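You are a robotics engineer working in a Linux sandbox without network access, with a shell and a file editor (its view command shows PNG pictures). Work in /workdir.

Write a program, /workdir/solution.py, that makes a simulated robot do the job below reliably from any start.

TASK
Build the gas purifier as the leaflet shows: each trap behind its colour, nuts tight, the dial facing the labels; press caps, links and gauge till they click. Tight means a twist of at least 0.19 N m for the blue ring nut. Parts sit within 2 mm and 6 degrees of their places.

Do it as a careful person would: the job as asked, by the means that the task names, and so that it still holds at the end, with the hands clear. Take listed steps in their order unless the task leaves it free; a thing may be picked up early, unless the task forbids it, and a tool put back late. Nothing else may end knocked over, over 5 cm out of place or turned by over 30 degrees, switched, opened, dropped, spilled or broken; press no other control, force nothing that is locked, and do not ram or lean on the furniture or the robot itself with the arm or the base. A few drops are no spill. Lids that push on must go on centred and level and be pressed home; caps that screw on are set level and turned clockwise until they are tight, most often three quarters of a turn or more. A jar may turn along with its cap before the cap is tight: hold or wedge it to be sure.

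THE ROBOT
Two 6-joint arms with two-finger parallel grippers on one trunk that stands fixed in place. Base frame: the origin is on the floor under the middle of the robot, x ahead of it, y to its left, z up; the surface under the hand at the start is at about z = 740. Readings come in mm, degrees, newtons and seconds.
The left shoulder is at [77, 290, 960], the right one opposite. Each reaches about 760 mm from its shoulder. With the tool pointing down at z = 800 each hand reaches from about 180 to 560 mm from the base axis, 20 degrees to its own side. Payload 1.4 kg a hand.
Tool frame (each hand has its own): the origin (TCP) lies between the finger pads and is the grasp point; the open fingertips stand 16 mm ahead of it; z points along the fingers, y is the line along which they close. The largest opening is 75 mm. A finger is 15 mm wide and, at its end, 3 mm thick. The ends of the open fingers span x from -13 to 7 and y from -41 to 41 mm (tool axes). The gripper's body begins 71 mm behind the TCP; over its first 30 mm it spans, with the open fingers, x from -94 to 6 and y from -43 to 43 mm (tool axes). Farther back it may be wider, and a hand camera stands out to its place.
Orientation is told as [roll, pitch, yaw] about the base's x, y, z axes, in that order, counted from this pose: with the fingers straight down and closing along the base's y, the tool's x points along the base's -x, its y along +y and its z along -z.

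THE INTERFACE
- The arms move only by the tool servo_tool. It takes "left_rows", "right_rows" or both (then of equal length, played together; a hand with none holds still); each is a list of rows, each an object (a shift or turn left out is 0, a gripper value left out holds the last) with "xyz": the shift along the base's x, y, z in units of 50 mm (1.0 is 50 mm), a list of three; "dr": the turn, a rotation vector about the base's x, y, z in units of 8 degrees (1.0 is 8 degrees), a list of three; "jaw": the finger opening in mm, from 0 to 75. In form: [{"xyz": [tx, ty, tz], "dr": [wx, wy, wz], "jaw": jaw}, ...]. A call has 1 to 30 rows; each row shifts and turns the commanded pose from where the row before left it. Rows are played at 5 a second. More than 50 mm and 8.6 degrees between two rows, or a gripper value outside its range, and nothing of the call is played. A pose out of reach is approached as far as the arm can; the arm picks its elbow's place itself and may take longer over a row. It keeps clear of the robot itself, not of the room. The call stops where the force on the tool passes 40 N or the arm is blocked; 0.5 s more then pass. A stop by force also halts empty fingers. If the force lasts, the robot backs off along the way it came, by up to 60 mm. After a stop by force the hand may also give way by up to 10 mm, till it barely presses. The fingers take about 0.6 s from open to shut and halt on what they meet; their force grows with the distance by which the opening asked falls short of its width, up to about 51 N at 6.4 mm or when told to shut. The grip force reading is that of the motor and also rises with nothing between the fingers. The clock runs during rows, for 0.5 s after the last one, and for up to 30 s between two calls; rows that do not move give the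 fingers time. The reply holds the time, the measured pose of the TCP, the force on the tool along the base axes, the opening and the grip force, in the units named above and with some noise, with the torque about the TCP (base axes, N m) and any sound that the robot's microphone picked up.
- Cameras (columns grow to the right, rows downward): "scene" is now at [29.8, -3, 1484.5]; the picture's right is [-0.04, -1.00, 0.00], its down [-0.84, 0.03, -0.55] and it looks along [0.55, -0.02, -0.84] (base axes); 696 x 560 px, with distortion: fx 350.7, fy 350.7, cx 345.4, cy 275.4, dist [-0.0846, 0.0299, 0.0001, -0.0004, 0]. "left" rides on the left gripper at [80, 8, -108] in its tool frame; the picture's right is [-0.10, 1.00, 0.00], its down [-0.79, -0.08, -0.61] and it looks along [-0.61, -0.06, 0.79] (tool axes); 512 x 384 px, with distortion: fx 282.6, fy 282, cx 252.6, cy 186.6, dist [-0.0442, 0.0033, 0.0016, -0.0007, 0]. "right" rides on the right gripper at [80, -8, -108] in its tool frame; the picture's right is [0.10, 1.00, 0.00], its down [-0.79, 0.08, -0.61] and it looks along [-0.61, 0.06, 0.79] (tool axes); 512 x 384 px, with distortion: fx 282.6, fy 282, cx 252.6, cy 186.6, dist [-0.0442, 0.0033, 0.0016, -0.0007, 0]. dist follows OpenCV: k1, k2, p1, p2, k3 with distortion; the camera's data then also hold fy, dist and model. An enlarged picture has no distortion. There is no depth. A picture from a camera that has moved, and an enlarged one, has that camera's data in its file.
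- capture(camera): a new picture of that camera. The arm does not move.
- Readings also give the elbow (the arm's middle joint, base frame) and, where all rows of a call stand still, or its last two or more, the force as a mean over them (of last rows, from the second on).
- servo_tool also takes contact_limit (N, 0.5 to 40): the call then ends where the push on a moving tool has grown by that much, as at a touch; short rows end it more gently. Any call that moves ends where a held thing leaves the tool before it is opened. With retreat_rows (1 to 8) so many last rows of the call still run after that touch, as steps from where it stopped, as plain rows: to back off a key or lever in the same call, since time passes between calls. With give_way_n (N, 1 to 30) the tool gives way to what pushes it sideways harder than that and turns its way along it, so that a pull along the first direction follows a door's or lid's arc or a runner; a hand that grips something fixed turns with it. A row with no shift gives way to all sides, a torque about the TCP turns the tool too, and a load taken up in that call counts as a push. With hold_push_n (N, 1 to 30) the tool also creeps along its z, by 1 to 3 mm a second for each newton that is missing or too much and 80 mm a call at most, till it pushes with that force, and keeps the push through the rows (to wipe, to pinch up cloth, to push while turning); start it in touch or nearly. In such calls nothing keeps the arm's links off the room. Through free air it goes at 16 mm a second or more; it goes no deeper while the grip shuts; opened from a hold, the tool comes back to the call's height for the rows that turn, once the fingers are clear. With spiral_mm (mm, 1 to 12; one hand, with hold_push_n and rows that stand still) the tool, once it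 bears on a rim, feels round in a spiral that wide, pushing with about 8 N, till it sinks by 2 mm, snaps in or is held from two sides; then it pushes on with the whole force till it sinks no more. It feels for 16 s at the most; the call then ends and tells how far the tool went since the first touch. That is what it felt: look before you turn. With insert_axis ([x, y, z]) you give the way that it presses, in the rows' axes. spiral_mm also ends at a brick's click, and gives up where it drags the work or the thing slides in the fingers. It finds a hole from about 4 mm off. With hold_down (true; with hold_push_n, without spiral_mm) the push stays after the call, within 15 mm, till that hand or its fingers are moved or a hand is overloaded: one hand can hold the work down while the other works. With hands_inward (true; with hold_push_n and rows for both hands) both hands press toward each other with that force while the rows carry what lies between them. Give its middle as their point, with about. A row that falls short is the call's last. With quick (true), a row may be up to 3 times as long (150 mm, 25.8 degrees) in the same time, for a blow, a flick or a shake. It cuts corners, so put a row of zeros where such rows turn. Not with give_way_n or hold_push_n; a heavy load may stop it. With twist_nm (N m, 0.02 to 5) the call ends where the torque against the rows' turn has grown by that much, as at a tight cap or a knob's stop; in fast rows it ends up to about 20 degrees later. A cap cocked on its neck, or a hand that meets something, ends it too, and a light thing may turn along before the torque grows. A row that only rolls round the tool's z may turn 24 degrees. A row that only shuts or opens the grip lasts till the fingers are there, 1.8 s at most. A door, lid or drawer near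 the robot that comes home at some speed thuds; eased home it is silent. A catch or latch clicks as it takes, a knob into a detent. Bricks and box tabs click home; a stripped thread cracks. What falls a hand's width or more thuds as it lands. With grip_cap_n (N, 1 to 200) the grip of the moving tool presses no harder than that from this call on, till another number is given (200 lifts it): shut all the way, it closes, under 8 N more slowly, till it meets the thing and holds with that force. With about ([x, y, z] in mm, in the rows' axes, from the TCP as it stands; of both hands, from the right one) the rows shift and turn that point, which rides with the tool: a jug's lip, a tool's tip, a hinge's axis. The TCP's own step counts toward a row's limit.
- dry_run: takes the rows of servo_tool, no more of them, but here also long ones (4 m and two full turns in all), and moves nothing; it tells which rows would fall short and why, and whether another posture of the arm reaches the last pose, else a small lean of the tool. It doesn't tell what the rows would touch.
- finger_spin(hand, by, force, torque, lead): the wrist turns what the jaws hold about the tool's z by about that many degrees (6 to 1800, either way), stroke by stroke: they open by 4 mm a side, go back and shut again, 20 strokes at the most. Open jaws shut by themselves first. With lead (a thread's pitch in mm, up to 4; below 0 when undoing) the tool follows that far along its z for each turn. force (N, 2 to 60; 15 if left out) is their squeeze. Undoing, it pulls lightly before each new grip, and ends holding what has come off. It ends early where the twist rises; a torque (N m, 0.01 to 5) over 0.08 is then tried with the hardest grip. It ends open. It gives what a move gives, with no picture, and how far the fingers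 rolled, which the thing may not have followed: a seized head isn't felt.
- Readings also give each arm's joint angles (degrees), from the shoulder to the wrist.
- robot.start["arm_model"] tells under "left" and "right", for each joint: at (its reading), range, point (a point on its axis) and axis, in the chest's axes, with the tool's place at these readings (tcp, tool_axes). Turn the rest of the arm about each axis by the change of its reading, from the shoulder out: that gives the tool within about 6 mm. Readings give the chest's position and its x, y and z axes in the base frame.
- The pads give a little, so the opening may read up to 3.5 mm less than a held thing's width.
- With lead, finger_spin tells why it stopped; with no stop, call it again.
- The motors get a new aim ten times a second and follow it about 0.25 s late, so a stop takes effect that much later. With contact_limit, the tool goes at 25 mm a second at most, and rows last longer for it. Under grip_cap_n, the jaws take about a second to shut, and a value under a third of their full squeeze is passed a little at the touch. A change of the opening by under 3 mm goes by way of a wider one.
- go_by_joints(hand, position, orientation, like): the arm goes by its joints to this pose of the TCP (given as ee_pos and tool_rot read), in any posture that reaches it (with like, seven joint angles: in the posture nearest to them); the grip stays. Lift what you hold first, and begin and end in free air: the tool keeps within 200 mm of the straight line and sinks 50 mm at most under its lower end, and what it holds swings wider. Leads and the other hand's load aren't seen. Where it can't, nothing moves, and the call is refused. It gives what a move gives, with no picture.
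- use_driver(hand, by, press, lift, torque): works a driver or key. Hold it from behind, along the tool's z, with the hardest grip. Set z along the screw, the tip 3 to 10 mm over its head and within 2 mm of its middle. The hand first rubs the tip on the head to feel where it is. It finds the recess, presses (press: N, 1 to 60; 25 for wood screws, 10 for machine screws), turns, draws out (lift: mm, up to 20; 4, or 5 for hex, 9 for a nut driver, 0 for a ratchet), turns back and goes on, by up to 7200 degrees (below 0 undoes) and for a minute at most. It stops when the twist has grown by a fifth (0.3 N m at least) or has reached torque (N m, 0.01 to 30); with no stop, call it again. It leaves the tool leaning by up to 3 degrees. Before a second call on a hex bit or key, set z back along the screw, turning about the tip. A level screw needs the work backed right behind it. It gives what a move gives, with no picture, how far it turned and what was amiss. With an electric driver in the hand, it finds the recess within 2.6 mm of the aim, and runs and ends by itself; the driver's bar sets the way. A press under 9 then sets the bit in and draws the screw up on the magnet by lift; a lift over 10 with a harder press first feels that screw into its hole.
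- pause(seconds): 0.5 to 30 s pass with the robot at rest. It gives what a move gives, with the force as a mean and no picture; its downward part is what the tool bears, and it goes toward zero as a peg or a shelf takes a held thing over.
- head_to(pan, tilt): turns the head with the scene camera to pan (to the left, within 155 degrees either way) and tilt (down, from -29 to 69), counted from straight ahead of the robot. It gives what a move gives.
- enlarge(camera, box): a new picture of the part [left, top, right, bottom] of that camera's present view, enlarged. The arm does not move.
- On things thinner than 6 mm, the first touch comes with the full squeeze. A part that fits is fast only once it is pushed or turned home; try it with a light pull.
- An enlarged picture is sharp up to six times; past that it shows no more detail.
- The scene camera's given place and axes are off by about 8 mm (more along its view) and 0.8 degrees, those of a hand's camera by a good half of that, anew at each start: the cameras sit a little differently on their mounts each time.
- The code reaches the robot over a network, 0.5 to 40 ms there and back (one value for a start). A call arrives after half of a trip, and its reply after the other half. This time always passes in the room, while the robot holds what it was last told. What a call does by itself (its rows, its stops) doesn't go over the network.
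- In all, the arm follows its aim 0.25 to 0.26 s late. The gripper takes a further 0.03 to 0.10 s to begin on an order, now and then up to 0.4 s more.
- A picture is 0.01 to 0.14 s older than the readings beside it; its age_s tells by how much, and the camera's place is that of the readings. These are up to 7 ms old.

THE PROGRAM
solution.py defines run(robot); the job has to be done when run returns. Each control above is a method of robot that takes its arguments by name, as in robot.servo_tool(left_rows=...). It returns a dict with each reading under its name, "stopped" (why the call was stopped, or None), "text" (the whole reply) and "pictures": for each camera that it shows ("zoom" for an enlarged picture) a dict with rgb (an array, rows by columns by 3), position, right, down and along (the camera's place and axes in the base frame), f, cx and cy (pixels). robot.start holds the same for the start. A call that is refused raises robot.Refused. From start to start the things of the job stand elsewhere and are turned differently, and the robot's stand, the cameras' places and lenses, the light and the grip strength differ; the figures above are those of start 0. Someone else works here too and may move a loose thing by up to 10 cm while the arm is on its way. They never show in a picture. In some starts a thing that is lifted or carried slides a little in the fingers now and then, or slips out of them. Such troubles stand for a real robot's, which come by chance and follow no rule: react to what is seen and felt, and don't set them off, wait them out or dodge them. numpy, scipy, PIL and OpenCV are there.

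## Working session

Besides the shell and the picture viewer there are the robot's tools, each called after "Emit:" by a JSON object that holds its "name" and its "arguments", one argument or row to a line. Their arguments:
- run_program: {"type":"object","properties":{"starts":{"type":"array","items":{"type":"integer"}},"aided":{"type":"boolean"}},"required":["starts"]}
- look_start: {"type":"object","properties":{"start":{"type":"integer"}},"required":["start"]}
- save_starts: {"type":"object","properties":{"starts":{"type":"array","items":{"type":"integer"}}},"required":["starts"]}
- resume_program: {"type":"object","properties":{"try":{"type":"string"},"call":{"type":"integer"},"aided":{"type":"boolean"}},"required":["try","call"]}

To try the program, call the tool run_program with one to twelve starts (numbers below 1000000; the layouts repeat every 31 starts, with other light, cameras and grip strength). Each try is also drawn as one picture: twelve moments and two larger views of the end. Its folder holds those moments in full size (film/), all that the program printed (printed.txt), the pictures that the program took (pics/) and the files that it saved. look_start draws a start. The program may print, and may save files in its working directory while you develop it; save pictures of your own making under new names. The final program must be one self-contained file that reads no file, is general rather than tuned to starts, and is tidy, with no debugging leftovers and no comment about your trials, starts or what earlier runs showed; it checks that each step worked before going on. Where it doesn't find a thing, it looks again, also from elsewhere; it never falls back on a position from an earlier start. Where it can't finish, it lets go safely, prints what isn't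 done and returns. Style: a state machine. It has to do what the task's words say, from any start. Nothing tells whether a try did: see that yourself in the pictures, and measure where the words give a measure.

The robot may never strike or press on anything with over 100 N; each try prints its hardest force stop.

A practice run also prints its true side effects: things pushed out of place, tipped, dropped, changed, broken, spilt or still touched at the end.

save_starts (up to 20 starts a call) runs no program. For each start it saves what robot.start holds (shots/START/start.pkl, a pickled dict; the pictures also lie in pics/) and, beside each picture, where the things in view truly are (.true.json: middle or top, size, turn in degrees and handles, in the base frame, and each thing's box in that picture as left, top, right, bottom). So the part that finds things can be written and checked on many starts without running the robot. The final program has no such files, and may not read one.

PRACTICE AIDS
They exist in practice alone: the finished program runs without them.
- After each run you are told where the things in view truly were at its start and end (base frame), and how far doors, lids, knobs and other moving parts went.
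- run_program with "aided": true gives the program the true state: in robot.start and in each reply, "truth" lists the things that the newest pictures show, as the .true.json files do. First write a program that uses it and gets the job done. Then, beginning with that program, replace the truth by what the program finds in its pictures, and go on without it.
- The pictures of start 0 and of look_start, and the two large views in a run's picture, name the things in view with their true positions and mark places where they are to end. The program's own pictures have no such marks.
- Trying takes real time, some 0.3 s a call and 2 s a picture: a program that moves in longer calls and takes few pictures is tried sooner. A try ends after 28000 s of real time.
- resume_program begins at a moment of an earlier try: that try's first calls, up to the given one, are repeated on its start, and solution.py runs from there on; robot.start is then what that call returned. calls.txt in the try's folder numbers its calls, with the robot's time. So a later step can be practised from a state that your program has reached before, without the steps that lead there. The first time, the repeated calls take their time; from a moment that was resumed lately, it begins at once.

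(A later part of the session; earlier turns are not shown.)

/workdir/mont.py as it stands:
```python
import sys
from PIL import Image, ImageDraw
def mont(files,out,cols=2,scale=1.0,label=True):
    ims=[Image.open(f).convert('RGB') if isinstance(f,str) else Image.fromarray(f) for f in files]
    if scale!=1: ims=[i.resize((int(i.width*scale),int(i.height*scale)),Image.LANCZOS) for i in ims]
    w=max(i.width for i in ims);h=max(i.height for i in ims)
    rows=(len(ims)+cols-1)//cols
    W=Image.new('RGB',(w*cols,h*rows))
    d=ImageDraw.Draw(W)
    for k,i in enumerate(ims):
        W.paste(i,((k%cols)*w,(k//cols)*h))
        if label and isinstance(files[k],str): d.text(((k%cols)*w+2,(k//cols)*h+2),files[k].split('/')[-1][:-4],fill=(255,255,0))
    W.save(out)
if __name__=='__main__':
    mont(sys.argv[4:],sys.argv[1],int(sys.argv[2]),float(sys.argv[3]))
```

```bash
cd /workdir; cat runs/005*/printed.txt | cut -c1-400 | grep -v '^left_\|^chest'
```

```text
servo_tool 0.36 ['stopped', 'text', 'time', 'left_ee_pos', 'left_tool_rot', 'left_ft_force', 'left_mean force', 'left_moment', 'left_finger_gap', 'left_gripper_force', 'left_joint angles', 'left_elbow', 'right_ee_pos', 'right_tool_rot', 'right_ft_force', 'right_mean force', 'right_moment', 'right_finger_gap', 'right_gripper_force', 'right_joint angles', 'right_elbow', "right joints allow a turn ab
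 time: 0.8
right_ee_pos: [295.8, -403.0, 980.6]
right_tool_rot: [-0.4, 0.6, 0.0]
right_ft_force: [-0.6, 0.3, -0.4]
right_mean force: [-0.17, -0.06, -0.22]
right_moment: [0.0, 0.0, 0.01]
right_finger_gap: 75.0
right_gripper_force: 0.0
right_joint angles: [-19.9, 6.1, 0.0, 98.1, 76.3, 90.6, -19.9]
right_elbow: [105.5, -317.6, 1221.0]
right joints allow a turn about the tool's z of: [150.0, -100.0]
head pan, tilt: [8.0, 50.2]
servo_tool 0.59 2.3 [295.8, -403.0, 980.6] [-0.4, 0.6, 0.0] [0.1, 0.7, 0.6] [-19.9, 6.1, 0.0, 98.1, 76.3, 90.6, -19.9] None
servo_tool 0.62 3.6 [395.5, -404.9, 983.8] [-0.5, 0.2, 0.0] [-2.7, 0.2, -2.0] [-15.3, 27.9, 0.0, 68.8, 83.3, 90.5, -15.3] None
servo_tool 0.63 5.1 [395.8, -405.0, 983.9] [-0.5, 0.1, 0.0] [-0.9, -0.6, -1.6] [-15.3, 27.9, 0.0, 68.8, 83.2, 90.5, -15.3] None
servo_tool 1.02 6.5 [397.9, -306.9, 976.7] [-0.3, 1.3, 0.1] [1.5, -0.4, 0.8] [-0.9, 26.0, 0.0, 73.5, 81.8, 90.3, -1.0] None
servo_tool 0.61 8.0 [397.8, -306.3, 976.7] [-0.2, 1.3, 0.2] [1.1, 0.2, 0.4] [-0.8, 26.0, 0.0, 73.5, 81.8, 90.3, -1.0] None
servo_tool 0.61 9.3 [398.2, -306.0, 886.4] [-0.3, -0.2, 0.1] [1.0, 0.3, 0.9] [-0.8, 26.7, 0.0, 92.9, 60.2, 90.3, -0.9] None
servo_tool 2.38 15.9 [397.7, -305.9, 886.0] [-0.3, -0.1, 0.1] [0.6, -0.1, 1.0] [-0.8, 26.7, 0.0, 93.0, 60.2, 90.3, -0.9] None
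servo_tool 0.73 16.6 [397.1, -306.0, 884.8] [-0.3, 0.2, 0.1] [0.2, 0.3, -0.5] [-0.8, 27.0, 0.0, 93.0, 60.3, 90.3, -0.9] None
servo_tool 0.35 17.3 [397.0, -305.6, 883.4] [-0.3, 0.4, 0.1] [-0.5, -0.6, -0.1] [-0.7, 27.2, 0.0, 93.0, 60.2, 90.3, -0.8] None
servo_tool 0.37 18.1 [396.6, -305.3, 881.7] [-0.3, 0.7, 0.1] [-1.9, 0.2, -0.1] [-0.7, 27.5, 0.0, 92.9, 60.3, 90.3, -0.8] None
servo_tool 0.33 18.8 [396.7, -305.3, 881.7] [-0.3, 0.7, 0.1] [-2.1, -0.2, 0.6] [-0.7, 27.5, 0.0, 92.9, 60.3, 90.3, -0.8] None
servo_tool 0.35 19.5 [398.0, -304.8, 881.2] [-0.3, 0.7, 0.0] [-1.6, 0.5, -0.7] [-0.6, 27.8, 0.0, 92.6, 60.2, 90.3, -0.6] None
servo_tool 0.33 20.2 [399.5, -304.3, 881.5] [-0.3, 0.6, 0.0] [-1.5, 0.6, -0.3] [-0.5, 28.0, 0.0, 92.3, 60.3, 90.3, -0.6] None
servo_tool 0.33 21.0 [399.5, -304.3, 881.6] [-0.3, 0.6, 0.0] [-0.9, 0.2, 0.0] [-0.5, 28.0, 0.0, 92.2, 60.3, 90.3, -0.6] None
servo_tool 0.79 21.7 [399.8, -304.3, 881.7] [-0.3, 0.5, 0.0] [0.8, 0.3, -0.1] [-0.5, 28.0, 0.0, 92.3, 60.2, 90.3, -0.6] None
servo_tool 0.32 22.4 [399.7, -304.3, 881.7] [-0.3, 0.5, 0.0] [-0.5, -0.1, 0.1] [-0.5, 28.0, 0.0, 92.2, 60.2, 90.3, -0.6] None
servo_tool 0.33 23.2 [399.7, -304.3, 881.7] [-0.3, 0.5, 0.0] [0.2, 0.2, 1.3] [-0.5, 28.0, 0.0, 92.3, 60.2, 90.3, -0.6] None
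servo_tool 0.31 23.9 [397.3, -304.5, 880.2] [-0.3, 0.9, 0.0] [1.2, -0.1, -0.7] [-0.6, 28.0, 0.0, 92.7, 60.2, 90.3, -0.6] None
servo_tool 0.33 24.6 [394.4, -304.4, 878.2] [-0.2, 1.4, 0.0] [1.4, -0.3, -0.3] [-0.5, 27.9, 0.0, 93.3, 60.2, 90.3, -0.6] None
servo_tool 0.34 25.4 [394.2, -303.2, 877.7] [-0.3, 1.4, 0.0] [0.8, 0.0, 0.2] [-0.4, 27.9, 0.0, 93.4, 60.1, 90.3, -0.4] None
servo_tool 0.33 26.1 [394.4, -302.1, 877.8] [-0.3, 1.4, 0.0] [0.3, 0.1, 0.9] [-0.2, 27.9, 0.0, 93.4, 60.0, 90.3, -0.2] None
servo_tool 0.68 26.8 [394.2, -301.0, 877.8] [-0.3, 1.4, 0.0] [1.4, 0.8, -0.4] [0.0, 27.9, 0.0, 93.4, 60.0, 90.3, 0.0] None
servo_tool 0.32 27.6 [394.1, -300.0, 877.8] [-0.3, 1.4, 0.0] [0.2, -0.4, 0.5] [0.1, 27.9, 0.0, 93.4, 60.0, 90.3, 0.1] None
servo_tool 0.33 28.3 [394.1, -300.0, 877.8] [-0.3, 1.4, 0.0] [0.3, 0.2, 0.1] [0.1, 27.9, 0.0, 93.4, 60.0, 90.3, 0.1] None
servo_tool 0.32 29.0 [394.1, -298.9, 877.8] [-0.3, 1.4, 0.0] [1.4, -0.1, -0.1] [0.3, 27.9, 0.0, 93.4, 60.0, 90.3, 0.3] None
servo_tool 0.36 29.8 [394.4, -299.1, 877.8] [-0.3, 1.4, 0.0] [-0.8, -0.6, 0.0] [0.2, 27.9, 0.0, 93.4, 60.1, 90.3, 0.2] None
servo_tool 0.34 30.5 [394.6, -299.4, 877.9] [-0.3, 1.4, -0.1] [1.0, 0.2, 0.2] [0.2, 27.9, 0.0, 93.4, 60.0, 90.3, 0.2] None
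servo_tool 0.33 31.2 [394.5, -299.5, 877.9] [-0.3, 1.4, -0.1] [0.4, 0.3, -0.5] [0.1, 27.9, 0.0, 93.4, 60.1, 90.3, 0.2] None
servo_tool 0.72 31.9 [394.1, -300.2, 878.0] [-0.3, 1.4, -0.1] [0.3, -0.3, 0.0] [0.1, 27.9, 0.0, 93.4, 60.0, 90.3, 0.2] None
servo_tool 0.36 32.7 [394.5, -300.7, 878.0] [-0.3, 1.4, -0.1] [0.1, 0.4, 0.2] [0.0, 27.9, 0.0, 93.4, 60.0, 90.3, 0.1] None
servo_tool 0.37 33.4 [394.5, -301.7, 877.8] [-0.3, 1.3, -0.1] [1.2, 0.1, 0.3] [-0.2, 27.9, 0.0, 93.4, 59.9, 90.3, 0.0] None
servo_tool 0.36 34.1 [394.4, -301.7, 878.1] [-0.3, 1.3, -0.1] [1.7, 0.5, -0.4] [-0.2, 27.9, 0.0, 93.4, 60.0, 90.3, 0.0] None
servo_tool 0.36 34.9 [394.2, -301.8, 878.1] [-0.3, 1.3, -0.1] [0.6, 0.2, 0.0] [-0.2, 27.9, 0.0, 93.4, 60.0, 90.3, 0.0] None
servo_tool 0.34 35.6 [394.1, -301.8, 878.2] [-0.3, 1.3, -0.1] [-0.4, 0.1, -0.2] [-0.2, 27.9, 0.0, 93.4, 60.1, 90.3, 0.0] None
servo_tool 0.35 36.3 [393.8, -301.8, 879.0] [-0.3, 1.5, -0.1] [-0.8, -1.0, -0.5] [-0.2, 27.8, 0.0, 93.4, 60.3, 90.3, 0.0] None
servo_tool 0.66 37.1 [393.3, -301.8, 879.4] [-0.3, 1.6, -0.1] [-0.5, 0.4, -0.7] [-0.2, 27.8, 0.0, 93.3, 60.5, 90.3, 0.0] None
servo_tool 0.37 37.8 [394.0, -302.7, 881.0] [-0.3, 1.5, -0.2] [-0.3, 0.5, -0.2] [-0.3, 27.8, 0.0, 92.9, 60.8, 90.3, -0.1] None
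servo_tool 0.38 38.5 [394.3, -302.7, 880.9] [-0.3, 1.5, -0.2] [0.5, -1.0, 0.2] [-0.3, 27.8, 0.0, 92.9, 60.7, 90.3, -0.1] None
servo_tool 0.38 39.2 [394.4, -302.7, 880.9] [-0.3, 1.4, -0.2] [-0.2, 0.0, -0.2] [-0.3, 27.8, 0.0, 92.9, 60.7, 90.3, -0.1] None
servo_tool 0.39 40.0 [394.5, -302.7, 881.2] [-0.3, 1.4, -0.2] [0.4, 0.1, 0.1] [-0.3, 27.8, 0.0, 92.9, 60.7, 90.3, -0.2] None
servo_tool 0.4 40.7 [394.8, -302.5, 881.0] [-0.3, 1.3, -0.2] [0.7, -0.5, -0.1] [-0.3, 27.8, 0.0, 92.9, 60.6, 90.3, -0.1] None
servo_tool 0.38 41.5 [394.6, -302.4, 879.8] [-0.3, 1.3, -0.1] [1.6, 0.5, 0.1] [-0.3, 27.8, 0.0, 93.2, 60.3, 90.3, -0.1] None
servo_tool 0.7 42.2 [394.1, -302.5, 878.5] [-0.3, 1.3, -0.1] [0.8, 0.1, -0.3] [-0.3, 27.8, 0.0, 93.5, 60.1, 90.3, -0.1] None
pause 0.68 ['stopped', 'text', 'time', 'left_ee_pos', 'left_tool_rot', 'left_ft_force', 'left_mean force', 'left_moment', 'left_finger_gap', 'left_gripper_force', 'left_joint angles', 'left_elbow', 'right_ee_pos', 'right_tool_rot', 'right_ft_force', 'right_mean force', 'right_moment', 'right_finger_gap', 'right_gripper_force', 'right_joint angles', 'right_elbow', 'chest position', 'chest axes', 'h
 time: 43.7
right_ee_pos: [394.0, -302.5, 878.5]
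right_tool_rot: [-0.3, 1.3, -0.1]
right_ft_force: [0.6, 0.7, 0.3]
right_mean force: [1.12, 0.23, 0.1]
right_moment: [0.01, 0.01, 0.01]
right_finger_gap: 75.0
right_gripper_force: 0.2
right_joint angles: [-0.3, 27.8, 0.0, 93.5, 60.1, 90.3, -0.1]
right_elbow: [203.3, -302.8, 1192.8]
head pan, tilt: [8.0, 50.2]
capture 0.5 ['stopped', 'text', 'taken', 'pictures'] ['right'] 
 taken
dry_run 0.12 ['stopped', 'text', 'right hand would fall short', 'pictures'] [] 
 right hand would fall short: row 2, 3, 4 (row 2: joint 4 at its end (1 is at the shoulder); short by 74.0 mm and 0.0 degrees; no clear posture reaches the last pose from here)
go_by_joints 0.57 ['stopped', 'text', 'time', 'left_ee_pos', 'left_tool_rot', 'left_ft_force', 'left_moment', 'left_finger_gap', 'left_gripper_force', 'left_joint angles', 'left_elbow', 'right_ee_pos', 'right_tool_rot', 'right_ft_force', 'right_moment', 'right_finger_gap', 'right_gripper_force', 'right_joint angles', 'right_elbow', 'chest position', 'chest axes', 'head pan, tilt', 'pictures'] [] 
 time: 44.8
right_ee_pos: [399.0, -99.2, 901.7]
right_tool_rot: [0.0, -0.5, 39.6]
right_ft_force: [-0.7, -0.5, -0.6]
right_moment: [0.0, -0.03, 0.03]
right_finger_gap: 75.0
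right_gripper_force: 0.0
right_joint angles: [31.5, 38.5, 0.0, 70.7, 70.2, 89.9, -8.0]
right_elbow: [217.4, -205.6, 1166.7]
head pan, tilt: [8.0, 50.2]
head_to 0.45 ['stopped', 'text', 'time', 'left_ee_pos', 'left_tool_rot', 'left_ft_force', 'left_moment', 'left_finger_gap', 'left_gripper_force', 'left_joint angles', 'left_elbow', 'right_ee_pos', 'right_tool_rot', 'right_ft_force', 'right_moment', 'right_finger_gap', 'right_gripper_force', 'right_joint angles', 'right_elbow', 'chest position', 'chest axes', 'head pan, tilt', 'pictures'] [] 
 time: 46.0
right_ee_pos: [398.9, -99.8, 901.0]
right_tool_rot: [0.1, -0.3, 39.6]
right_ft_force: [-2.2, -0.3, -0.1]
right_moment: [0.0, -0.01, -0.04]
right_finger_gap: 75.0
right_gripper_force: 0.1
right_joint angles: [31.4, 38.6, 0.0, 70.7, 70.3, 89.8, -8.2]
right_elbow: [218.5, -203.9, 1163.7]
head pan, tilt: [0.0, 57.9]
enlarge 0.49 ['stopped', 'text', '2.53 times; it has an f, cx and cy of its own', 'pictures'] ['zoom'] 
 2.53 times; it has an f, cx and cy of its own
servo_tool 0.5 ['stopped', 'text', 'time', 'left_ee_pos', 'left_tool_rot', 'left_ft_force', 'left_mean force', 'left_moment', 'left_finger_gap', 'left_gripper_force', 'left_joint angles', 'left_elbow', 'right_ee_pos', 'right_tool_rot', 'right_ft_force', 'right_mean force', 'right_moment', 'right_finger_gap', 'right_gripper_force', 'right_joint angles', 'right_elbow', "right joints allow a turn abo
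 time: 47.1
right_ee_pos: [399.7, -99.7, 901.6]
right_tool_rot: [0.0, -0.3, 39.8]
right_ft_force: [-1.0, 0.2, 0.8]
right_mean force: [-0.63, -0.22, -0.11]
right_moment: [0.0, 0.04, -0.02]
right_finger_gap: 0.0
right_gripper_force: 39.1
right_joint angles: [31.5, 38.8, 0.0, 70.4, 70.5, 90.0, -8.4]
right_elbow: [218.7, -202.2, 1165.2]
right joints allow a turn about the tool's z of: [130.0, -110.0]
head pan, tilt: [0.0, 57.9]
capture 0.72 None None None None None None
servo_tool 0.47 ['stopped', 'text', 'time', 'left_ee_pos', 'left_tool_rot', 'left_ft_force', 'left_mean force', 'left_moment', 'left_finger_gap', 'left_gripper_force', 'left_joint angles', 'left_elbow', 'right_ee_pos', 'right_tool_rot', 'right_ft_force', 'right_mean force', 'right_moment', 'right_finger_gap', 'right_gripper_force', 'right_joint angles', 'right_elbow', "right joints allow a turn ab
 time: 48.1
right_ee_pos: [399.4, -99.5, 901.0]
right_tool_rot: [0.0, -0.3, 39.8]
right_ft_force: [-0.5, 0.6, 0.5]
right_mean force: [0.26, 0.32, 0.22]
right_moment: [0.0, -0.02, 0.0]
right_finger_gap: 40.0
right_gripper_force: 0.0
right_joint angles: [31.5, 38.8, 0.0, 70.5, 70.4, 90.0, -8.3]
right_elbow: [218.7, -202.2, 1165.2]
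right joints allow a turn about the tool's z of: [130.0, -110.0]
head pan, tilt: [0.0, 57.9]
capture 0.4 None None None None None None
```

```bash
cd /workdir; R=runs/005_start1/pics; ls $R | tr '\n' ' '; python3 mont.py pics/a.png 2 1.3 $(ls $R/*.png | tail -4)
```

```text
000_left.json 000_left.png 000_right.json 000_right.png 000_scene.json 000_scene.png 053_right.json 053_right.png 057_zoom.json 057_zoom.png 060_right.json 060_right.png 062_right.json 062_right.png 
```

View /workdir/pics/a.png

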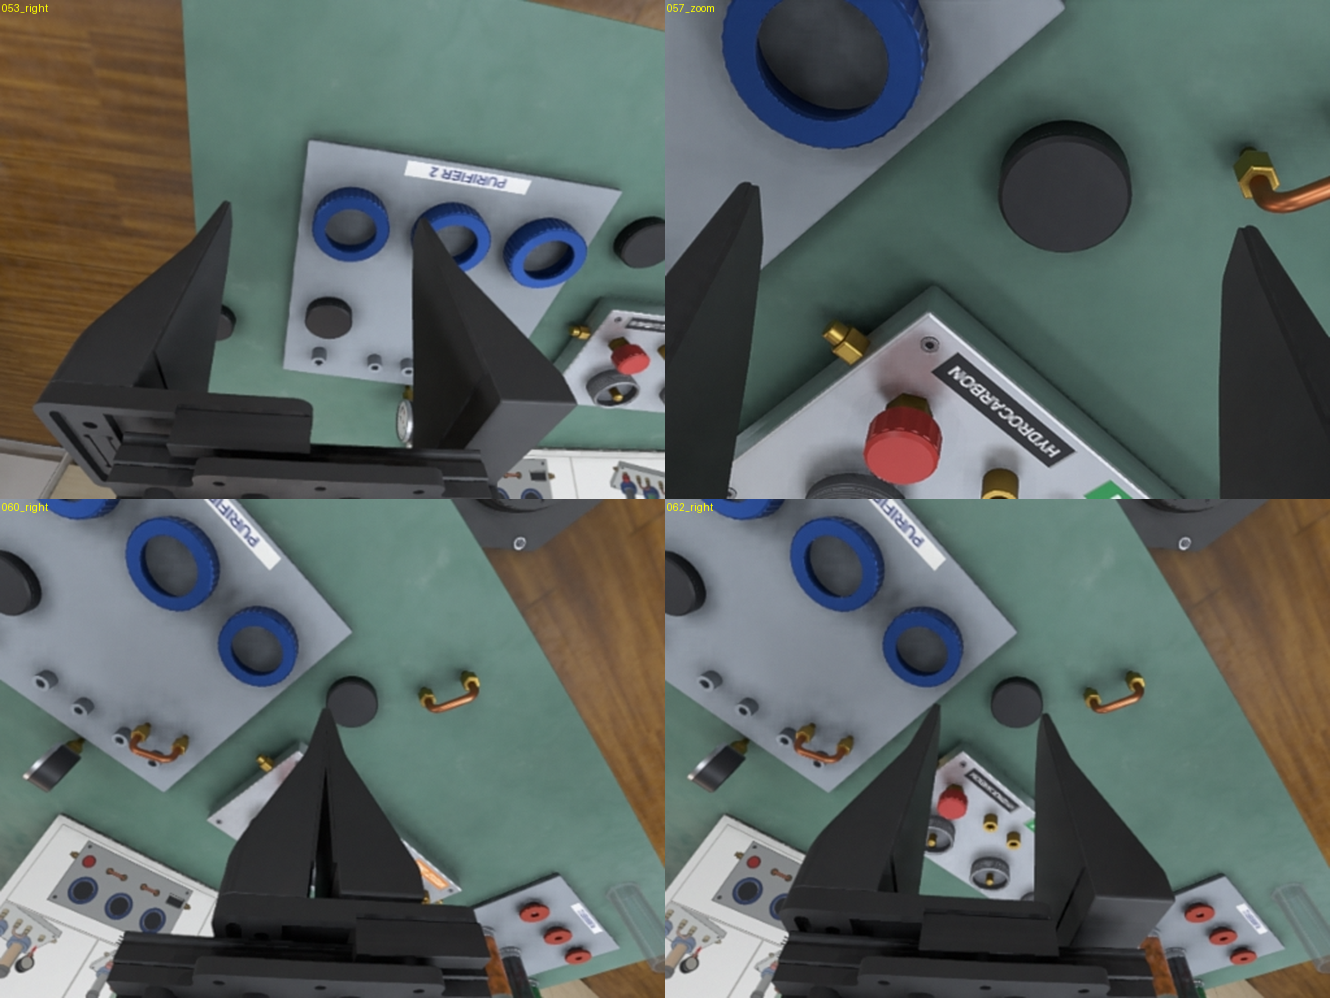

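```bash
mkdir -p /workdir/src /workdir/dev; cd /workdir; cat > dev/k0.py <<'EOF'
import pickle, numpy as np
from scipy.spatial.transform import Rotation as Rot
np.set_printoptions(precision=3,suppress=True,linewidth=200)
def chain(m,q):
    T=np.eye(4);pts=[];axs=[]
    for p,a,q0,qi in zip(m['point'],m['axis'],m['at'],q):
        p=np.array(p);a=np.array(a)
        pts.append(T[:3,:3]@p+T[:3,3]);axs.append(T[:3,:3]@a)
        R=Rot.from_rotvec(a*np.radians(qi-q0)).as_matrix()
        S=np.eye(4);S[:3,:3]=R;S[:3,3]=p-R@p
        T=T@S
    E=np.eye(4);E[:3,:3]=np.array(m['tool_axes']).T;E[:3,3]=m['tcp']
    return np.array(pts),np.array(axs),T@E
for s in [0,1,2,7]:
    d=pickle.load(open(f'shots/{s}/start.pkl','rb'))
    for side in ['left','right']:
        m=d['arm_model'][side]
        p,a,T=chain(m,[0,0,0,90,0,90,0])
        if s==0: print(np.c_[p,a])
        print(s,side,T[:3].ravel())
        c=d['pictures'][side]
        R=Rot.from_euler('xyz',d[side+'_tool_rot'],degrees=True).as_matrix()@np.diag([-1,1,-1.])
        print('   cam',R.T@(c['position']-d[side+'_ee_pos']),R.T@c['right'],R.T@c['along'],c['f'],c['fy'],c['cx'],c['cy'],c['dist'])
    c=d['pictures']['scene'];print('  scene',d['head pan, tilt'],c['position'],c['f'],c['fy'],c['cx'],c['cy'],c['dist'],d['chest position'])
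EOF
python3 dev/k0.py
```

```text
[[ 60.    300.    -40.9     0.      0.     -1.   ]
 [ 80.008 299.962   0.     -0.      1.      0.   ]
 [ 80.008 299.962   0.      0.      0.      0.   ]
 [ 80.028 299.95  263.982  -0.      1.      0.   ]
 [325.018 299.935 323.945  -0.      1.      0.   ]
 [398.967 299.986 363.501   0.      0.      1.   ]
 [434.32  299.972 323.903  -1.      0.      0.   ]]
0 left [ -0.      0.      1.    565.256   0.      1.     -0.    299.959  -1.      0.     -0.    279.896]
   cam [  79.289    7.354 -108.43 ] [-0.095  0.995 -0.001] [-0.61  -0.058  0.79 ] 282.6 282.0 252.6 186.6 [-0.044  0.003  0.002 -0.001  0.   ]
[[  60.    -300.     -40.9      0.       0.       1.   ]
 [  79.997 -299.926    0.       0.       1.       0.   ]
 [  79.997 -299.926    0.       0.       0.       0.   ]
 [  79.953 -299.984  263.996    0.       1.      -0.   ]
 [ 324.967 -299.925  324.007    0.       1.      -0.   ]
 [ 398.907 -299.999  363.531    0.      -0.      -1.   ]
 [ 434.27  -300.04   324.041    1.       0.       0.   ]]
0 right [   0.      -0.       1.     565.234   -0.       1.       0.    -299.963   -1.      -0.       0.     280.017]
   cam [  79.347   -8.784 -107.619] [ 0.099  0.995 -0.002] [-0.609  0.062  0.791] 282.6 282.0 252.6 186.6 [-0.044  0.003  0.002 -0.001  0.   ]
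  scene [-2.2, 56.8] [  29.8   -3.  1484.5] 350.7 350.7 345.4 275.4 [-0.085  0.03   0.    -0.     0.   ] [-0.1, -0.0, 960.0]
1 left [ -0.     -0.      1.    565.288   0.      1.     -0.    299.971  -1.      0.     -0.    280.027]
   cam [  80.816    7.145 -108.224] [-0.099  0.995  0.   ] [-0.611 -0.061  0.789] 282.6 282.0 252.6 186.6 [-0.044  0.003  0.002 -0.001  0.   ]
1 right [   0.       0.       1.     565.294    0.       1.      -0.    -300.085   -1.       0.       0.     280.045]
   cam [  80.132   -8.851 -107.608] [ 0.096  0.995 -0.   ] [-0.611  0.059  0.79 ] 282.6 282.0 252.6 186.6 [-0.044  0.003  0.002 -0.001  0.   ]
  scene [8.0, 50.2] [  36.7   11.6 1493.8] 307.9 308.0 345.4 275.4 [-0.085  0.03   0.    -0.     0.   ] [0.1, 0.0, 960.0]
2 left [  0.     -0.      1.    565.32    0.      1.      0.    300.037  -1.      0.      0.    280.014]
   cam [  79.421    7.198 -108.57 ] [-0.096  0.995  0.001] [-0.608 -0.059  0.792] 282.6 282.0 252.6 186.6 [-0.044  0.003  0.002 -0.001  0.   ]
2 right [  -0.      -0.       1.     565.244    0.       1.       0.    -299.998   -1.       0.       0.     280.087]
   cam [  79.429   -8.463 -107.528] [ 0.098  0.995 -0.001] [-0.608  0.061  0.792] 282.6 282.0 252.6 186.6 [-0.044  0.003  0.002 -0.001  0.   ]
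  scene [-1.5, 60.9] [  24.7   -1.9 1479.4] 299.2 299.3 345.4 275.4 [-0.085  0.03   0.    -0.     0.   ] [-0.0, -0.0, 960.1]
7 left [ -0.      0.      1.    565.394  -0.      1.     -0.    300.011  -1.     -0.     -0.    279.855]
   cam [  79.214    7.581 -109.027] [-0.099  0.995  0.001] [-0.609 -0.061  0.791] 282.6 282.0 252.6 186.6 [-0.044  0.003  0.002 -0.001  0.   ]
7 right [   0.       0.       1.     565.379    0.       1.      -0.    -300.028   -1.       0.       0.     279.958]
   cam [  79.25    -8.661 -107.302] [0.097 0.995 0.   ] [-0.609  0.059  0.791] 282.6 282.0 252.6 186.6 [-0.044  0.003  0.002 -0.001  0.   ]
  scene [8.5, 65.5] [  17.8    9.6 1474. ] 359.4 359.5 345.4 275.4 [-0.085  0.03   0.    -0.     0.   ] [0.0, 0.1, 960.0]
```

```bash
cd /workdir
cat > dev/xlib.py <<'EOF'
import numpy as np, json, time, pickle
from scipy.spatial.transform import Rotation as Rot
FLIP=np.diag([-1.,1,-1])
def rv(v): return Rot.from_rotvec(v).as_matrix()
def rx(a): return rv([a,0,0])
def ry(a): return rv([0,a,0])
def rz(a): return rv([0,0,a])
def pose(R,p):
    T=np.eye(4);T[:3,:3]=R;T[:3,3]=p;return T
def logr(R): return Rot.from_matrix(R).as_rotvec()
SG={'left':1,'right':-1}
TOOL=np.array([[0,0,1.],[0,1,0],[-1,0,0]])
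def q_from(side,j):
    s=SG[side]
    return np.radians([-s*j[0],j[1],j[3]-90,j[4],s*(j[5]-90),-s*j[6]])
def frames(side,q):
    T=pose(rz(q[0]),[60,300*SG[side],960]);F=[T]
    for R,p in ((ry(q[1]),[20,0,0]),(ry(q[2]),[0,0,264]),(ry(q[3]),[245,0,60]),(rz(q[4]),[74,0,0]),(rx(q[5]),[35.3,0,0]),(TOOL,[131,0,-44])):
        T=T@pose(R,p);F.append(T)
    return F
def fk(side,q): return frames(side,q)[-1]
def ik(side,T):
    w=T[:3,3]-166.3*T[:3,2]-44*T[:3,0]-[60,300*SG[side],960]
    a1=np.arctan2(w[1],w[0]);R=rz(-a1)@T[:3,:3]@TOOL.T
    a5=np.arcsin(np.clip(R[1,0],-1,1));pit=np.arctan2(-R[2,0],R[0,0]);a6=np.arctan2(-R[1,2],R[1,1])
    x=np.hypot(w[0],w[1])-20-74*np.cos(pit);z=w[2]+74*np.sin(pit)
    l1=264;l2=np.hypot(245,60);d=np.hypot(x,z)
    c=(d*d-l1*l1-l2*l2)/(2*l1*l2)
    if abs(c)>1: return None
    e=np.arccos(c);a2=np.arctan2(x,z)-np.arctan2(l2*np.sin(e),l1+l2*np.cos(e));a3=e-np.arctan2(245,60)
    return np.array([a1,a2,a3,pit-a2-a3,a5,a6])
def down(p,yaw=0,pitch=0,roll=0):
    return pose(rz(np.radians(yaw))@ry(-np.radians(pitch))@rz(np.radians(roll))@FLIP,p)
class X:
    def __init__(s,robot):
        s.r=robot;s.last=robot.start;s.f=open('log.txt','w');s.rec=[];s.n=0
        s.cmd={h:s.meas(h) for h in SG};s.pics=[]
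    def log(s,*a): print(*a,file=s.f,flush=True)
    def meas(s,h): return pose(Rot.from_euler('xyz',s.last[h+'_tool_rot'],degrees=True).as_matrix()@FLIP,s.last[h+'_ee_pos'])
    def q(s,h): return q_from(h,s.last[h+'_joint angles'])
    def call(s,name,**k):
        try: r=getattr(s.r,name)(**k)
        except s.r.Refused as e:
            s.log(name,'REFUSED',e);return None
        if 'time' in r: s.last=r
        s.rec.append((name,k,{a:b for a,b in r.items() if a!='pictures'},{h:s.cmd[h].copy() for h in SG}))
        return r
    def rows(s,h,Ts,jaw=None,step=35,rstep=7):
        rows=[]
        for T in Ts:
            d=T[:3,3]-s.cmd[h][:3,3];w=np.degrees(logr(T[:3,:3]@s.cmd[h][:3,:3].T))
            n=int(max(1,np.ceil(np.linalg.norm(d)/step),np.ceil(np.linalg.norm(w)/rstep)))
            rows+=[dict(xyz=(d/n/50).tolist(),dr=(w/n/8).tolist(),**({} if jaw is None else {'jaw':jaw}))]*n
            s.cmd[h]=T.copy()
        return rows
    def move(s,h,T,jaw=None,step=35,rstep=7,still=0,**k):
        rows=s.rows(h,T if isinstance(T,list) else [T],jaw,step,rstep)+[{}]*still
        for i in range(0,len(rows),30): r=s.call('servo_tool',**{h+'_rows':rows[i:i+30]},**k)
        return r
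    def goj(s,h,T):
        old=s.cmd[h];s.cmd[h]=T.copy()
        r=s.call('go_by_joints',hand=h,position=T[:3,3].tolist(),orientation=Rot.from_matrix(T[:3,:3]@FLIP).as_euler('xyz',degrees=True).tolist())
        if r is None: s.cmd[h]=old
        return r
    def pic(s,cam,box=None,tag=''):
        r=s.call('enlarge',camera=cam,box=[int(b) for b in box]) if box is not None else s.call('capture',camera=cam)
        if r is None: return None
        p=r['pictures']['zoom' if box is not None else cam]
        s.pics.append(dict(p,cam=cam,tag=tag,box=box,q={h:s.q(h) for h in SG},T={h:s.meas(h) for h in SG},gap={h:s.last[h+'_finger_gap'] for h in SG},truth=r.get('truth')))
        return p
    def zoom(s,cam,P,z,tag='',ref=None):
        c=ref or s.ref[cam];d=np.array(P)-c['position'];x,y=d@c['right']/(d@c['along']),d@c['down']/(d@c['along'])
        r2=x*x+y*y;k=1+c['dist'][0]*r2+c['dist'][1]*r2*r2;u=c['cx']+c['f']*x*k;v=c['cy']+c['f']*y*k
        H,W=c['rgb'].shape[:2];u=np.clip(u,W/2/z,W-W/2/z);v=np.clip(v,H/2/z,H-H/2/z)
        return s.pic(cam,[u-W/2/z,v-H/2/z,u+W/2/z,v+H/2/z],tag)
    def save(s): pickle.dump((s.rec,s.pics),open('data.pkl','wb'))
EOF
cat > dev/e1.py <<'EOF'
def run(robot):
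    x=X(robot);rng=np.random.default_rng(0)
    tr=robot.start['truth'];P=np.array(tr[0]['centre'])
    x.goj('left',down([200,560,940],50));x.goj('right',down([200,-560,940],-50))
    x.call('head_to',pan=0,tilt=58);x.ref={'scene':x.pic('scene')}
    x.zoom('scene',P,4,'plate')
    for t in tr[1:]: x.zoom('scene',t['centre'],7,t['name'])
    x.zoom('scene',P+[-40,320,0],3.3,'tray1');x.zoom('scene',P+[-40,-300,0],3.3,'tray2')
    for h in SG:
        n=0
        while n<26:
            # look at the plate from many postures
            aim=P+[rng.uniform(-40,20),rng.uniform(-30,90)*SG[h],0]
            az=np.degrees(np.arctan2(aim[1]-300*SG[h],aim[0]-60))
            R=down([0,0,0],az+rng.uniform(-60,60),rng.uniform(-25,50),rng.uniform(-70,70))[:3,:3]
            along=R@[-.61,0,.79]+R@[.79,0,.61]*rng.uniform(0.15,.45)
            p=aim-along*rng.uniform(200,330)-R@[80,0,-108]
            T=pose(R,p);q=ik(h,T)
            if q is None or p[2]<865 or p[0]>640 or abs(q[3])>1.45 or q[2]<-1.1 or abs(q[5])>1.9 or abs(q[4])>1.2: continue
            if x.goj(h,T) is None: continue
            x.call('pause',seconds=.5)
            x.pic(h,[0,0,512,384],'cal');n+=1
        if h=='right':
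            for jaw in (75,30):
              for roll in (0,90,-90):
                T=down([400,0,1050],60,90,roll)
                x.goj(h,T);x.move(h,T,jaw=jaw,still=3);x.zoom('scene',(T@[-10,0,-60,1])[:3],3.5,'grip')
                if jaw==30: x.zoom('scene',(T@[0,0,-20,1])[:3],7,'grip')
            for jaw in (0,20,40,60,75):
                x.move(h,down([400,-250,900]),jaw=jaw,still=3);x.pic(h,[0,0,512,384],'jaw');x.pic(h,[156,90,356,240],'jaw')
        x.goj(h,down([200,560*SG[h],940],50*SG[h]))
    x.save()
EOF
cat dev/xlib.py dev/e1.py > solution.py
python3 -c "
import sys;sys.path.insert(0,'dev')
from xlib import *
d=pickle.load(open('shots/0/start.pkl','rb'))
for h in SG:
  q=q_from(h,d[h+'_joint angles']);T=fk(h,q);print(T.round(3),d[h+'_ee_pos'],np.degrees(q-ik(h,T)))
"
```

```text
[[-1.00000e+00  0.00000e+00  0.00000e+00  3.02481e+02]
 [ 0.00000e+00  1.00000e+00 -1.00000e-02  1.40197e+02]
 [-0.00000e+00 -1.00000e-02 -1.00000e+00  1.01913e+03]
 [ 0.00000e+00  0.00000e+00  0.00000e+00  1.00000e+00]] [302.1, 140.4, 1019.0] [-6.36110936e-15 -1.90833281e-14  3.02152695e-14  0.00000000e+00
 -7.95138670e-16  0.00000000e+00]
[[-1.00000e+00 -4.00000e-03  2.00000e-03  3.16812e+02]
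 [-4.00000e-03  1.00000e+00  1.00000e-02 -1.01921e+02]
 [-2.00000e-03  1.00000e-02 -1.00000e+00  9.64071e+02]
 [ 0.00000e+00  0.00000e+00  0.00000e+00  1.00000e+00]] [317.0, -101.9, 964.0] [-6.36110936e-15 -6.36110936e-15  1.59027734e-14 -1.27222187e-14
  4.96961669e-16  0.00000000e+00]
```

Emit:
{"name": "run_program", "arguments": {
  "starts": [1,9],
  "aided": true
}}

```text
start 1: the program ran to its end; ended at 156 s after 216 calls; force stops 0; side effects: none; picture: runs/006_start1/film.png
truly, at the start (base frame, mm): purifier plate middle [566.0, 91.0, 763.0], turned -89.0 degrees; seal disc middle [453.0, 481.0, 757.0], turned -90.0 degrees; orange moisture trap middle [533.0, 347.0, 793.0], turned -67.0 degrees; clear guard sleeve middle [354.0, 384.0, 785.0], turned -178.0 degrees; seal disc middle [453.0, 405.0, 757.0], turned -90.0 degrees; green oxygen trap middle [559.0, 560.0, 785.0], turned 175.0 degrees; clear guard sleeve middle [613.0, 405.0, 793.0], turned -90.0 degrees; seal disc middle [453.0, 329.0, 757.0], turned -90.0 degrees; black hydrocarbon trap middle [530.0, 423.0, 793.0], turned -60.0 degrees; clear guard sleeve middle [613.0, 329.0, 793.0], turned -90.0 degrees; blue ring nut middle [457.0, -129.0, 757.0], turned -90.0 degrees; sleeve cap middle [559.0, -283.0, 755.0], turned -67.0 degrees; blue ring nut middle [457.0, -205.0, 757.0], turned -90.0 degrees; sleeve cap middle [439.0, -45.0, 747.0], turned 168.0 degrees; blue ring nut middle [457.0, -281.0, 757.0], turned -90.0 degrees; sleeve cap middle [593.0, -392.0, 747.0], turned 51.0 degrees
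truly, at the end (base frame, mm): purifier plate middle [566.0, 91.0, 763.0], turned -89.0 degrees; seal disc middle [453.0, 481.0, 757.0], turned -90.0 degrees; orange moisture trap middle [533.0, 347.0, 793.0], turned -67.0 degrees; clear guard sleeve middle [354.0, 384.0, 785.0], turned -178.0 degrees; seal disc middle [453.0, 405.0, 757.0], turned -90.0 degrees; green oxygen trap middle [559.0, 560.0, 785.0], turned 175.0 degrees; clear guard sleeve middle [613.0, 405.0, 793.0], turned -90.0 degrees; seal disc middle [453.0, 329.0, 757.0], turned -90.0 degrees; black hydrocarbon trap middle [530.0, 423.0, 793.0], turned -60.0 degrees; clear guard sleeve middle [613.0, 329.0, 793.0], turned -90.0 degrees; blue ring nut middle [457.0, -129.0, 757.0], turned -90.0 degrees; sleeve cap middle [559.0, -283.0, 755.0], turned -67.0 degrees; blue ring nut middle [457.0, -205.0, 757.0], turned -90.0 degrees; sleeve cap middle [439.0, -45.0, 747.0], turned 168.0 degrees; blue ring nut middle [457.0, -281.0, 757.0], turned -90.0 degrees; sleeve cap middle [593.0, -392.0, 747.0], turned 51.0 degrees

start 9: the program ran to its end; ended at 153 s after 216 calls; force stops 0; side effects: gas sleeve2 on the floor; picture: runs/006_start9/film.png
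truly, at the start (base frame, mm): purifier plate middle [413.0, 55.0, 763.0], turned -176.0 degrees; seal disc middle [403.0, 431.0, 757.0], turned -90.0 degrees; orange moisture trap middle [483.0, 279.0, 793.0], turned -90.0 degrees; clear guard sleeve middle [352.0, 511.0, 785.0], turned -5.0 degrees; seal disc middle [403.0, 355.0, 757.0], turned -90.0 degrees; green oxygen trap middle [464.0, 456.0, 793.0], turned -141.0 degrees; clear guard sleeve middle [609.0, 157.0, 785.0], turned 85.0 degrees; seal disc middle [403.0, 279.0, 757.0], turned -90.0 degrees; black hydrocarbon trap middle [483.0, 355.0, 793.0], turned -90.0 degrees; clear guard sleeve middle [318.0, 221.0, 785.0], turned -161.0 degrees; blue ring nut middle [407.0, -179.0, 757.0], turned -90.0 degrees; sleeve cap middle [645.0, -274.0, 747.0], turned 135.0 degrees; blue ring nut middle [407.0, -255.0, 757.0], turned -90.0 degrees; sleeve cap middle [299.0, -208.0, 747.0], turned -115.0 degrees; blue ring nut middle [407.0, -331.0, 757.0], turned -90.0 degrees; sleeve cap middle [530.0, -404.0, 747.0], turned -38.0 degrees
truly, at the end (base frame, mm): purifier plate middle [413.0, 55.0, 763.0], turned -176.0 degrees; seal disc middle [403.0, 431.0, 757.0], turned -90.0 degrees; orange moisture trap middle [483.0, 279.0, 793.0], turned -90.0 degrees; clear guard sleeve middle [352.0, 511.0, 785.0], turned -5.0 degrees; seal disc middle [403.0, 355.0, 757.0], turned -90.0 degrees; green oxygen trap middle [464.0, 456.0, 793.0], turned -141.0 degrees; clear guard sleeve middle [609.0, 157.0, 785.0], turned 85.0 degrees; seal disc middle [403.0, 279.0, 757.0], turned -90.0 degrees; black hydrocarbon trap middle [483.0, 355.0, 793.0], turned -90.0 degrees; clear guard sleeve middle [253.0, 161.0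, 45.0], turned 136.0 degrees; blue ring nut middle [407.0, -179.0, 757.0], turned -90.0 degrees; sleeve cap middle [645.0, -274.0, 747.0], turned 135.0 degrees; blue ring nut middle [407.0, -255.0, 757.0], turned -90.0 degrees; sleeve cap middle [299.0, -208.0, 747.0], turned -115.0 degrees; blue ring nut middle [407.0, -331.0, 757.0], turned -90.0 degrees; sleeve cap middle [530.0, -404.0, 747.0], turned -38.0 degrees
```

```bash
cd /workdir; ls runs runs/006*; cat runs/00[67]*/log.txt | cut -c1-200; df -h /workdir | tail -1
```

```text
runs:
003_start1
004_start1
005_start1
006_start1
006_start9

runs/006_start1:
calls.txt
data.pkl
film
film.png
log.txt
pics
printed.txt
solution.py

runs/006_start9:
calls.txt
data.pkl
film
film.png
log.txt
pics
printed.txt
solution.py
/dev/vda        252G  1.7G   80G   3% /
```

```bash
cd /workdir; cat > dev/show.py <<'EOF'
import sys,pickle
sys.path.insert(0,'/workdir')
from mont import mont
rec,pics=pickle.load(open(f'/workdir/runs/{sys.argv[1]}/data.pkl','rb'))
tags=sys.argv[2].split(',')
sel=[p['rgb'] for p in pics if any(t in p['tag'] for t in tags)]
if len(sys.argv)>5: sel=eval('sel['+sys.argv[5]+']')
mont(sel,'/workdir/pics/a.png',int(sys.argv[3]),float(sys.argv[4]))
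EOF
python3 dev/show.py 006_start1 grip 3 0.8; ls -la --time-style=full-iso runs/006_start*/data.pkl runs/006_start*/solution.py
```

```text
-rw-r--r-- 1 agent agent 70339090 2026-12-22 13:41:56.220576544 +0000 runs/006_start1/data.pkl
-rw-r--r-- 1 agent agent     5797 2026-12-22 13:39:42.276591723 +0000 runs/006_start1/solution.py
-rw-r--r-- 1 agent agent 70339351 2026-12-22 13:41:57.840576612 +0000 runs/006_start9/data.pkl
-rw-r--r-- 1 agent agent     5797 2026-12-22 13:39:40.072570801 +0000 runs/006_start9/solution.py
```

View /workdir/pics/a.png

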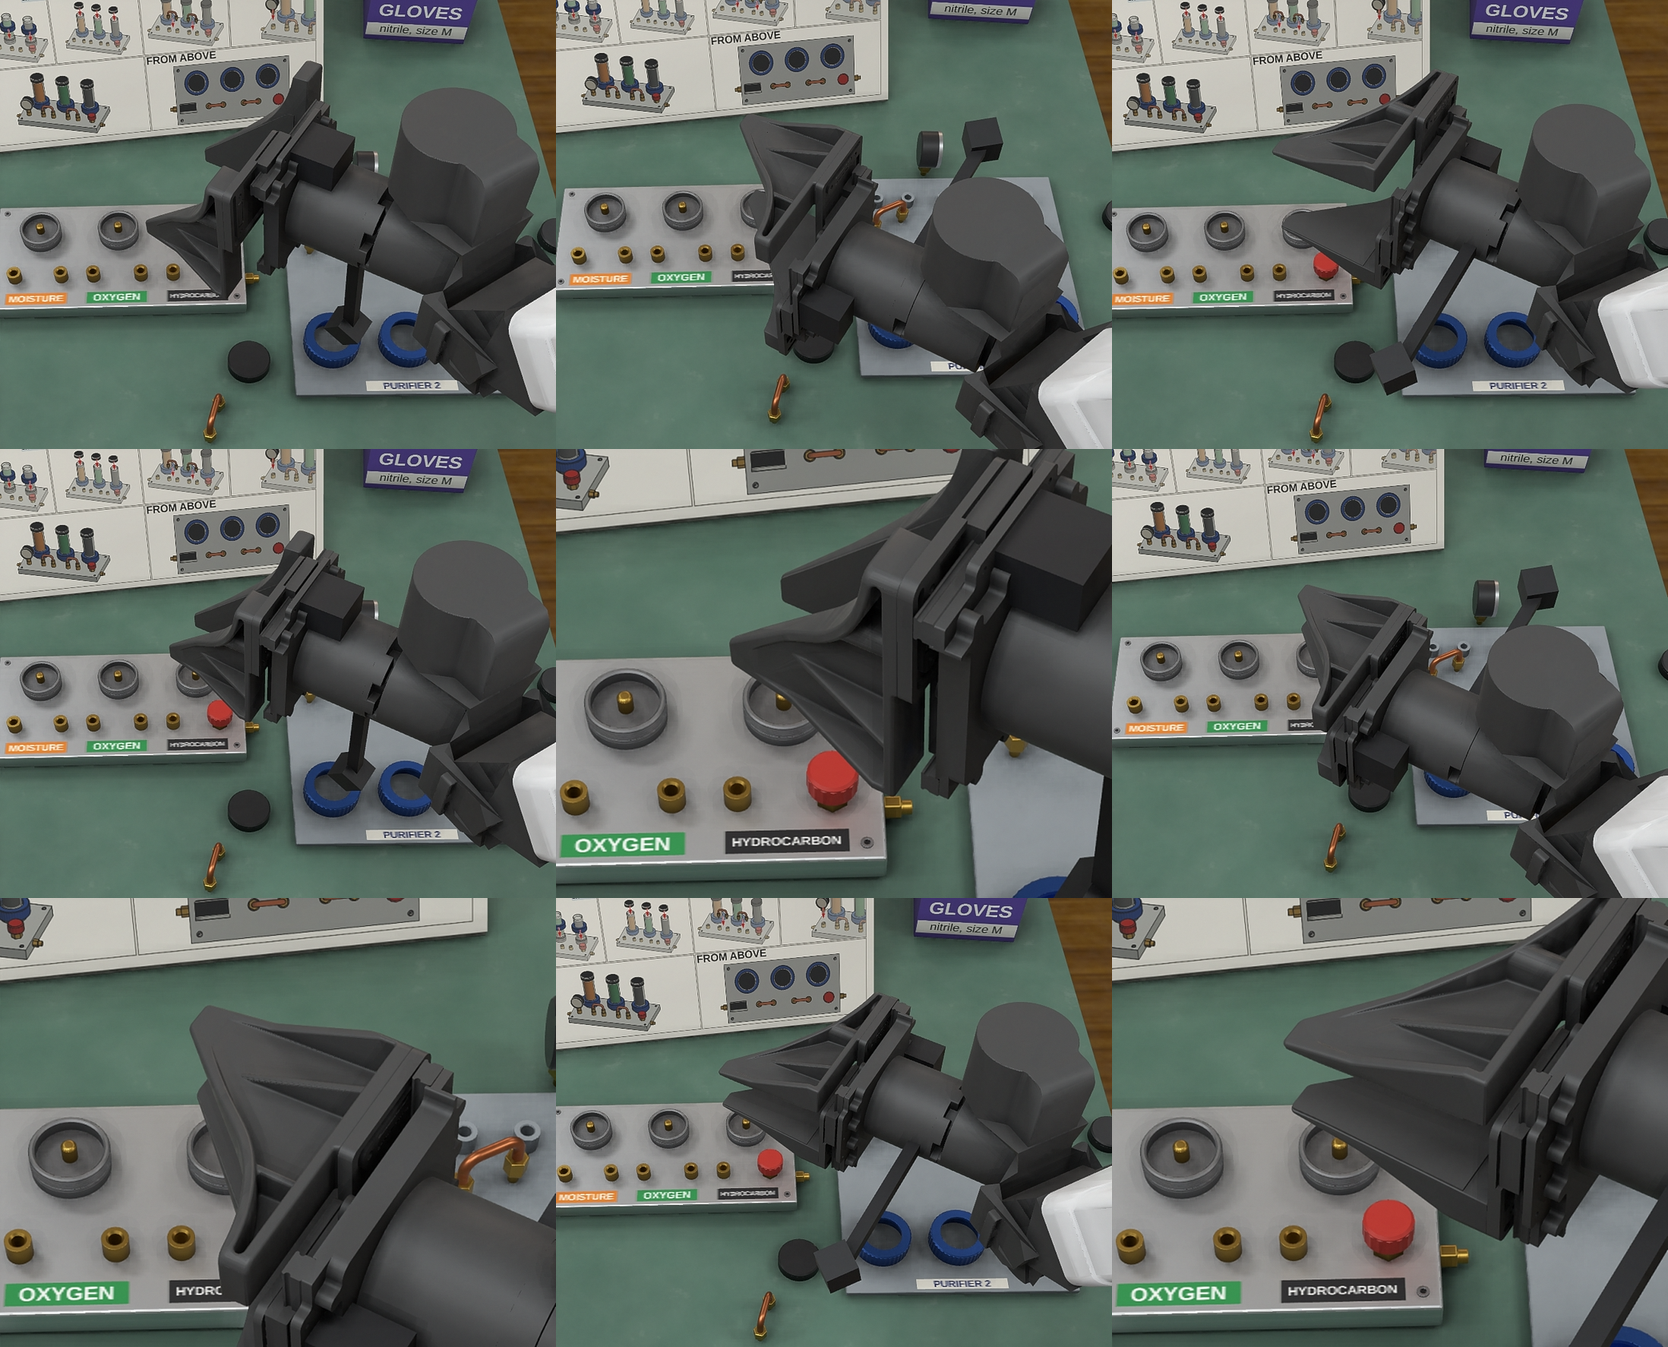

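```bash
cd /workdir; python3 - <<'EOF'
import pickle
from mont import mont
rec,pics=pickle.load(open('runs/006_start1/data.pkl','rb'))
rec,pics2=pickle.load(open('runs/006_start9/data.pkl','rb'))
sel=[pics[i]['rgb'][100:460,170:530] for i in (2,3,4,6,7,9,11,14)]+[pics2[i]['rgb'][100:460,170:530] for i in (2,3,4,6,7,10,11,14)]
mont(sel,'pics/a.png',4,1.1)
EOF
```

```text
(no output)
```

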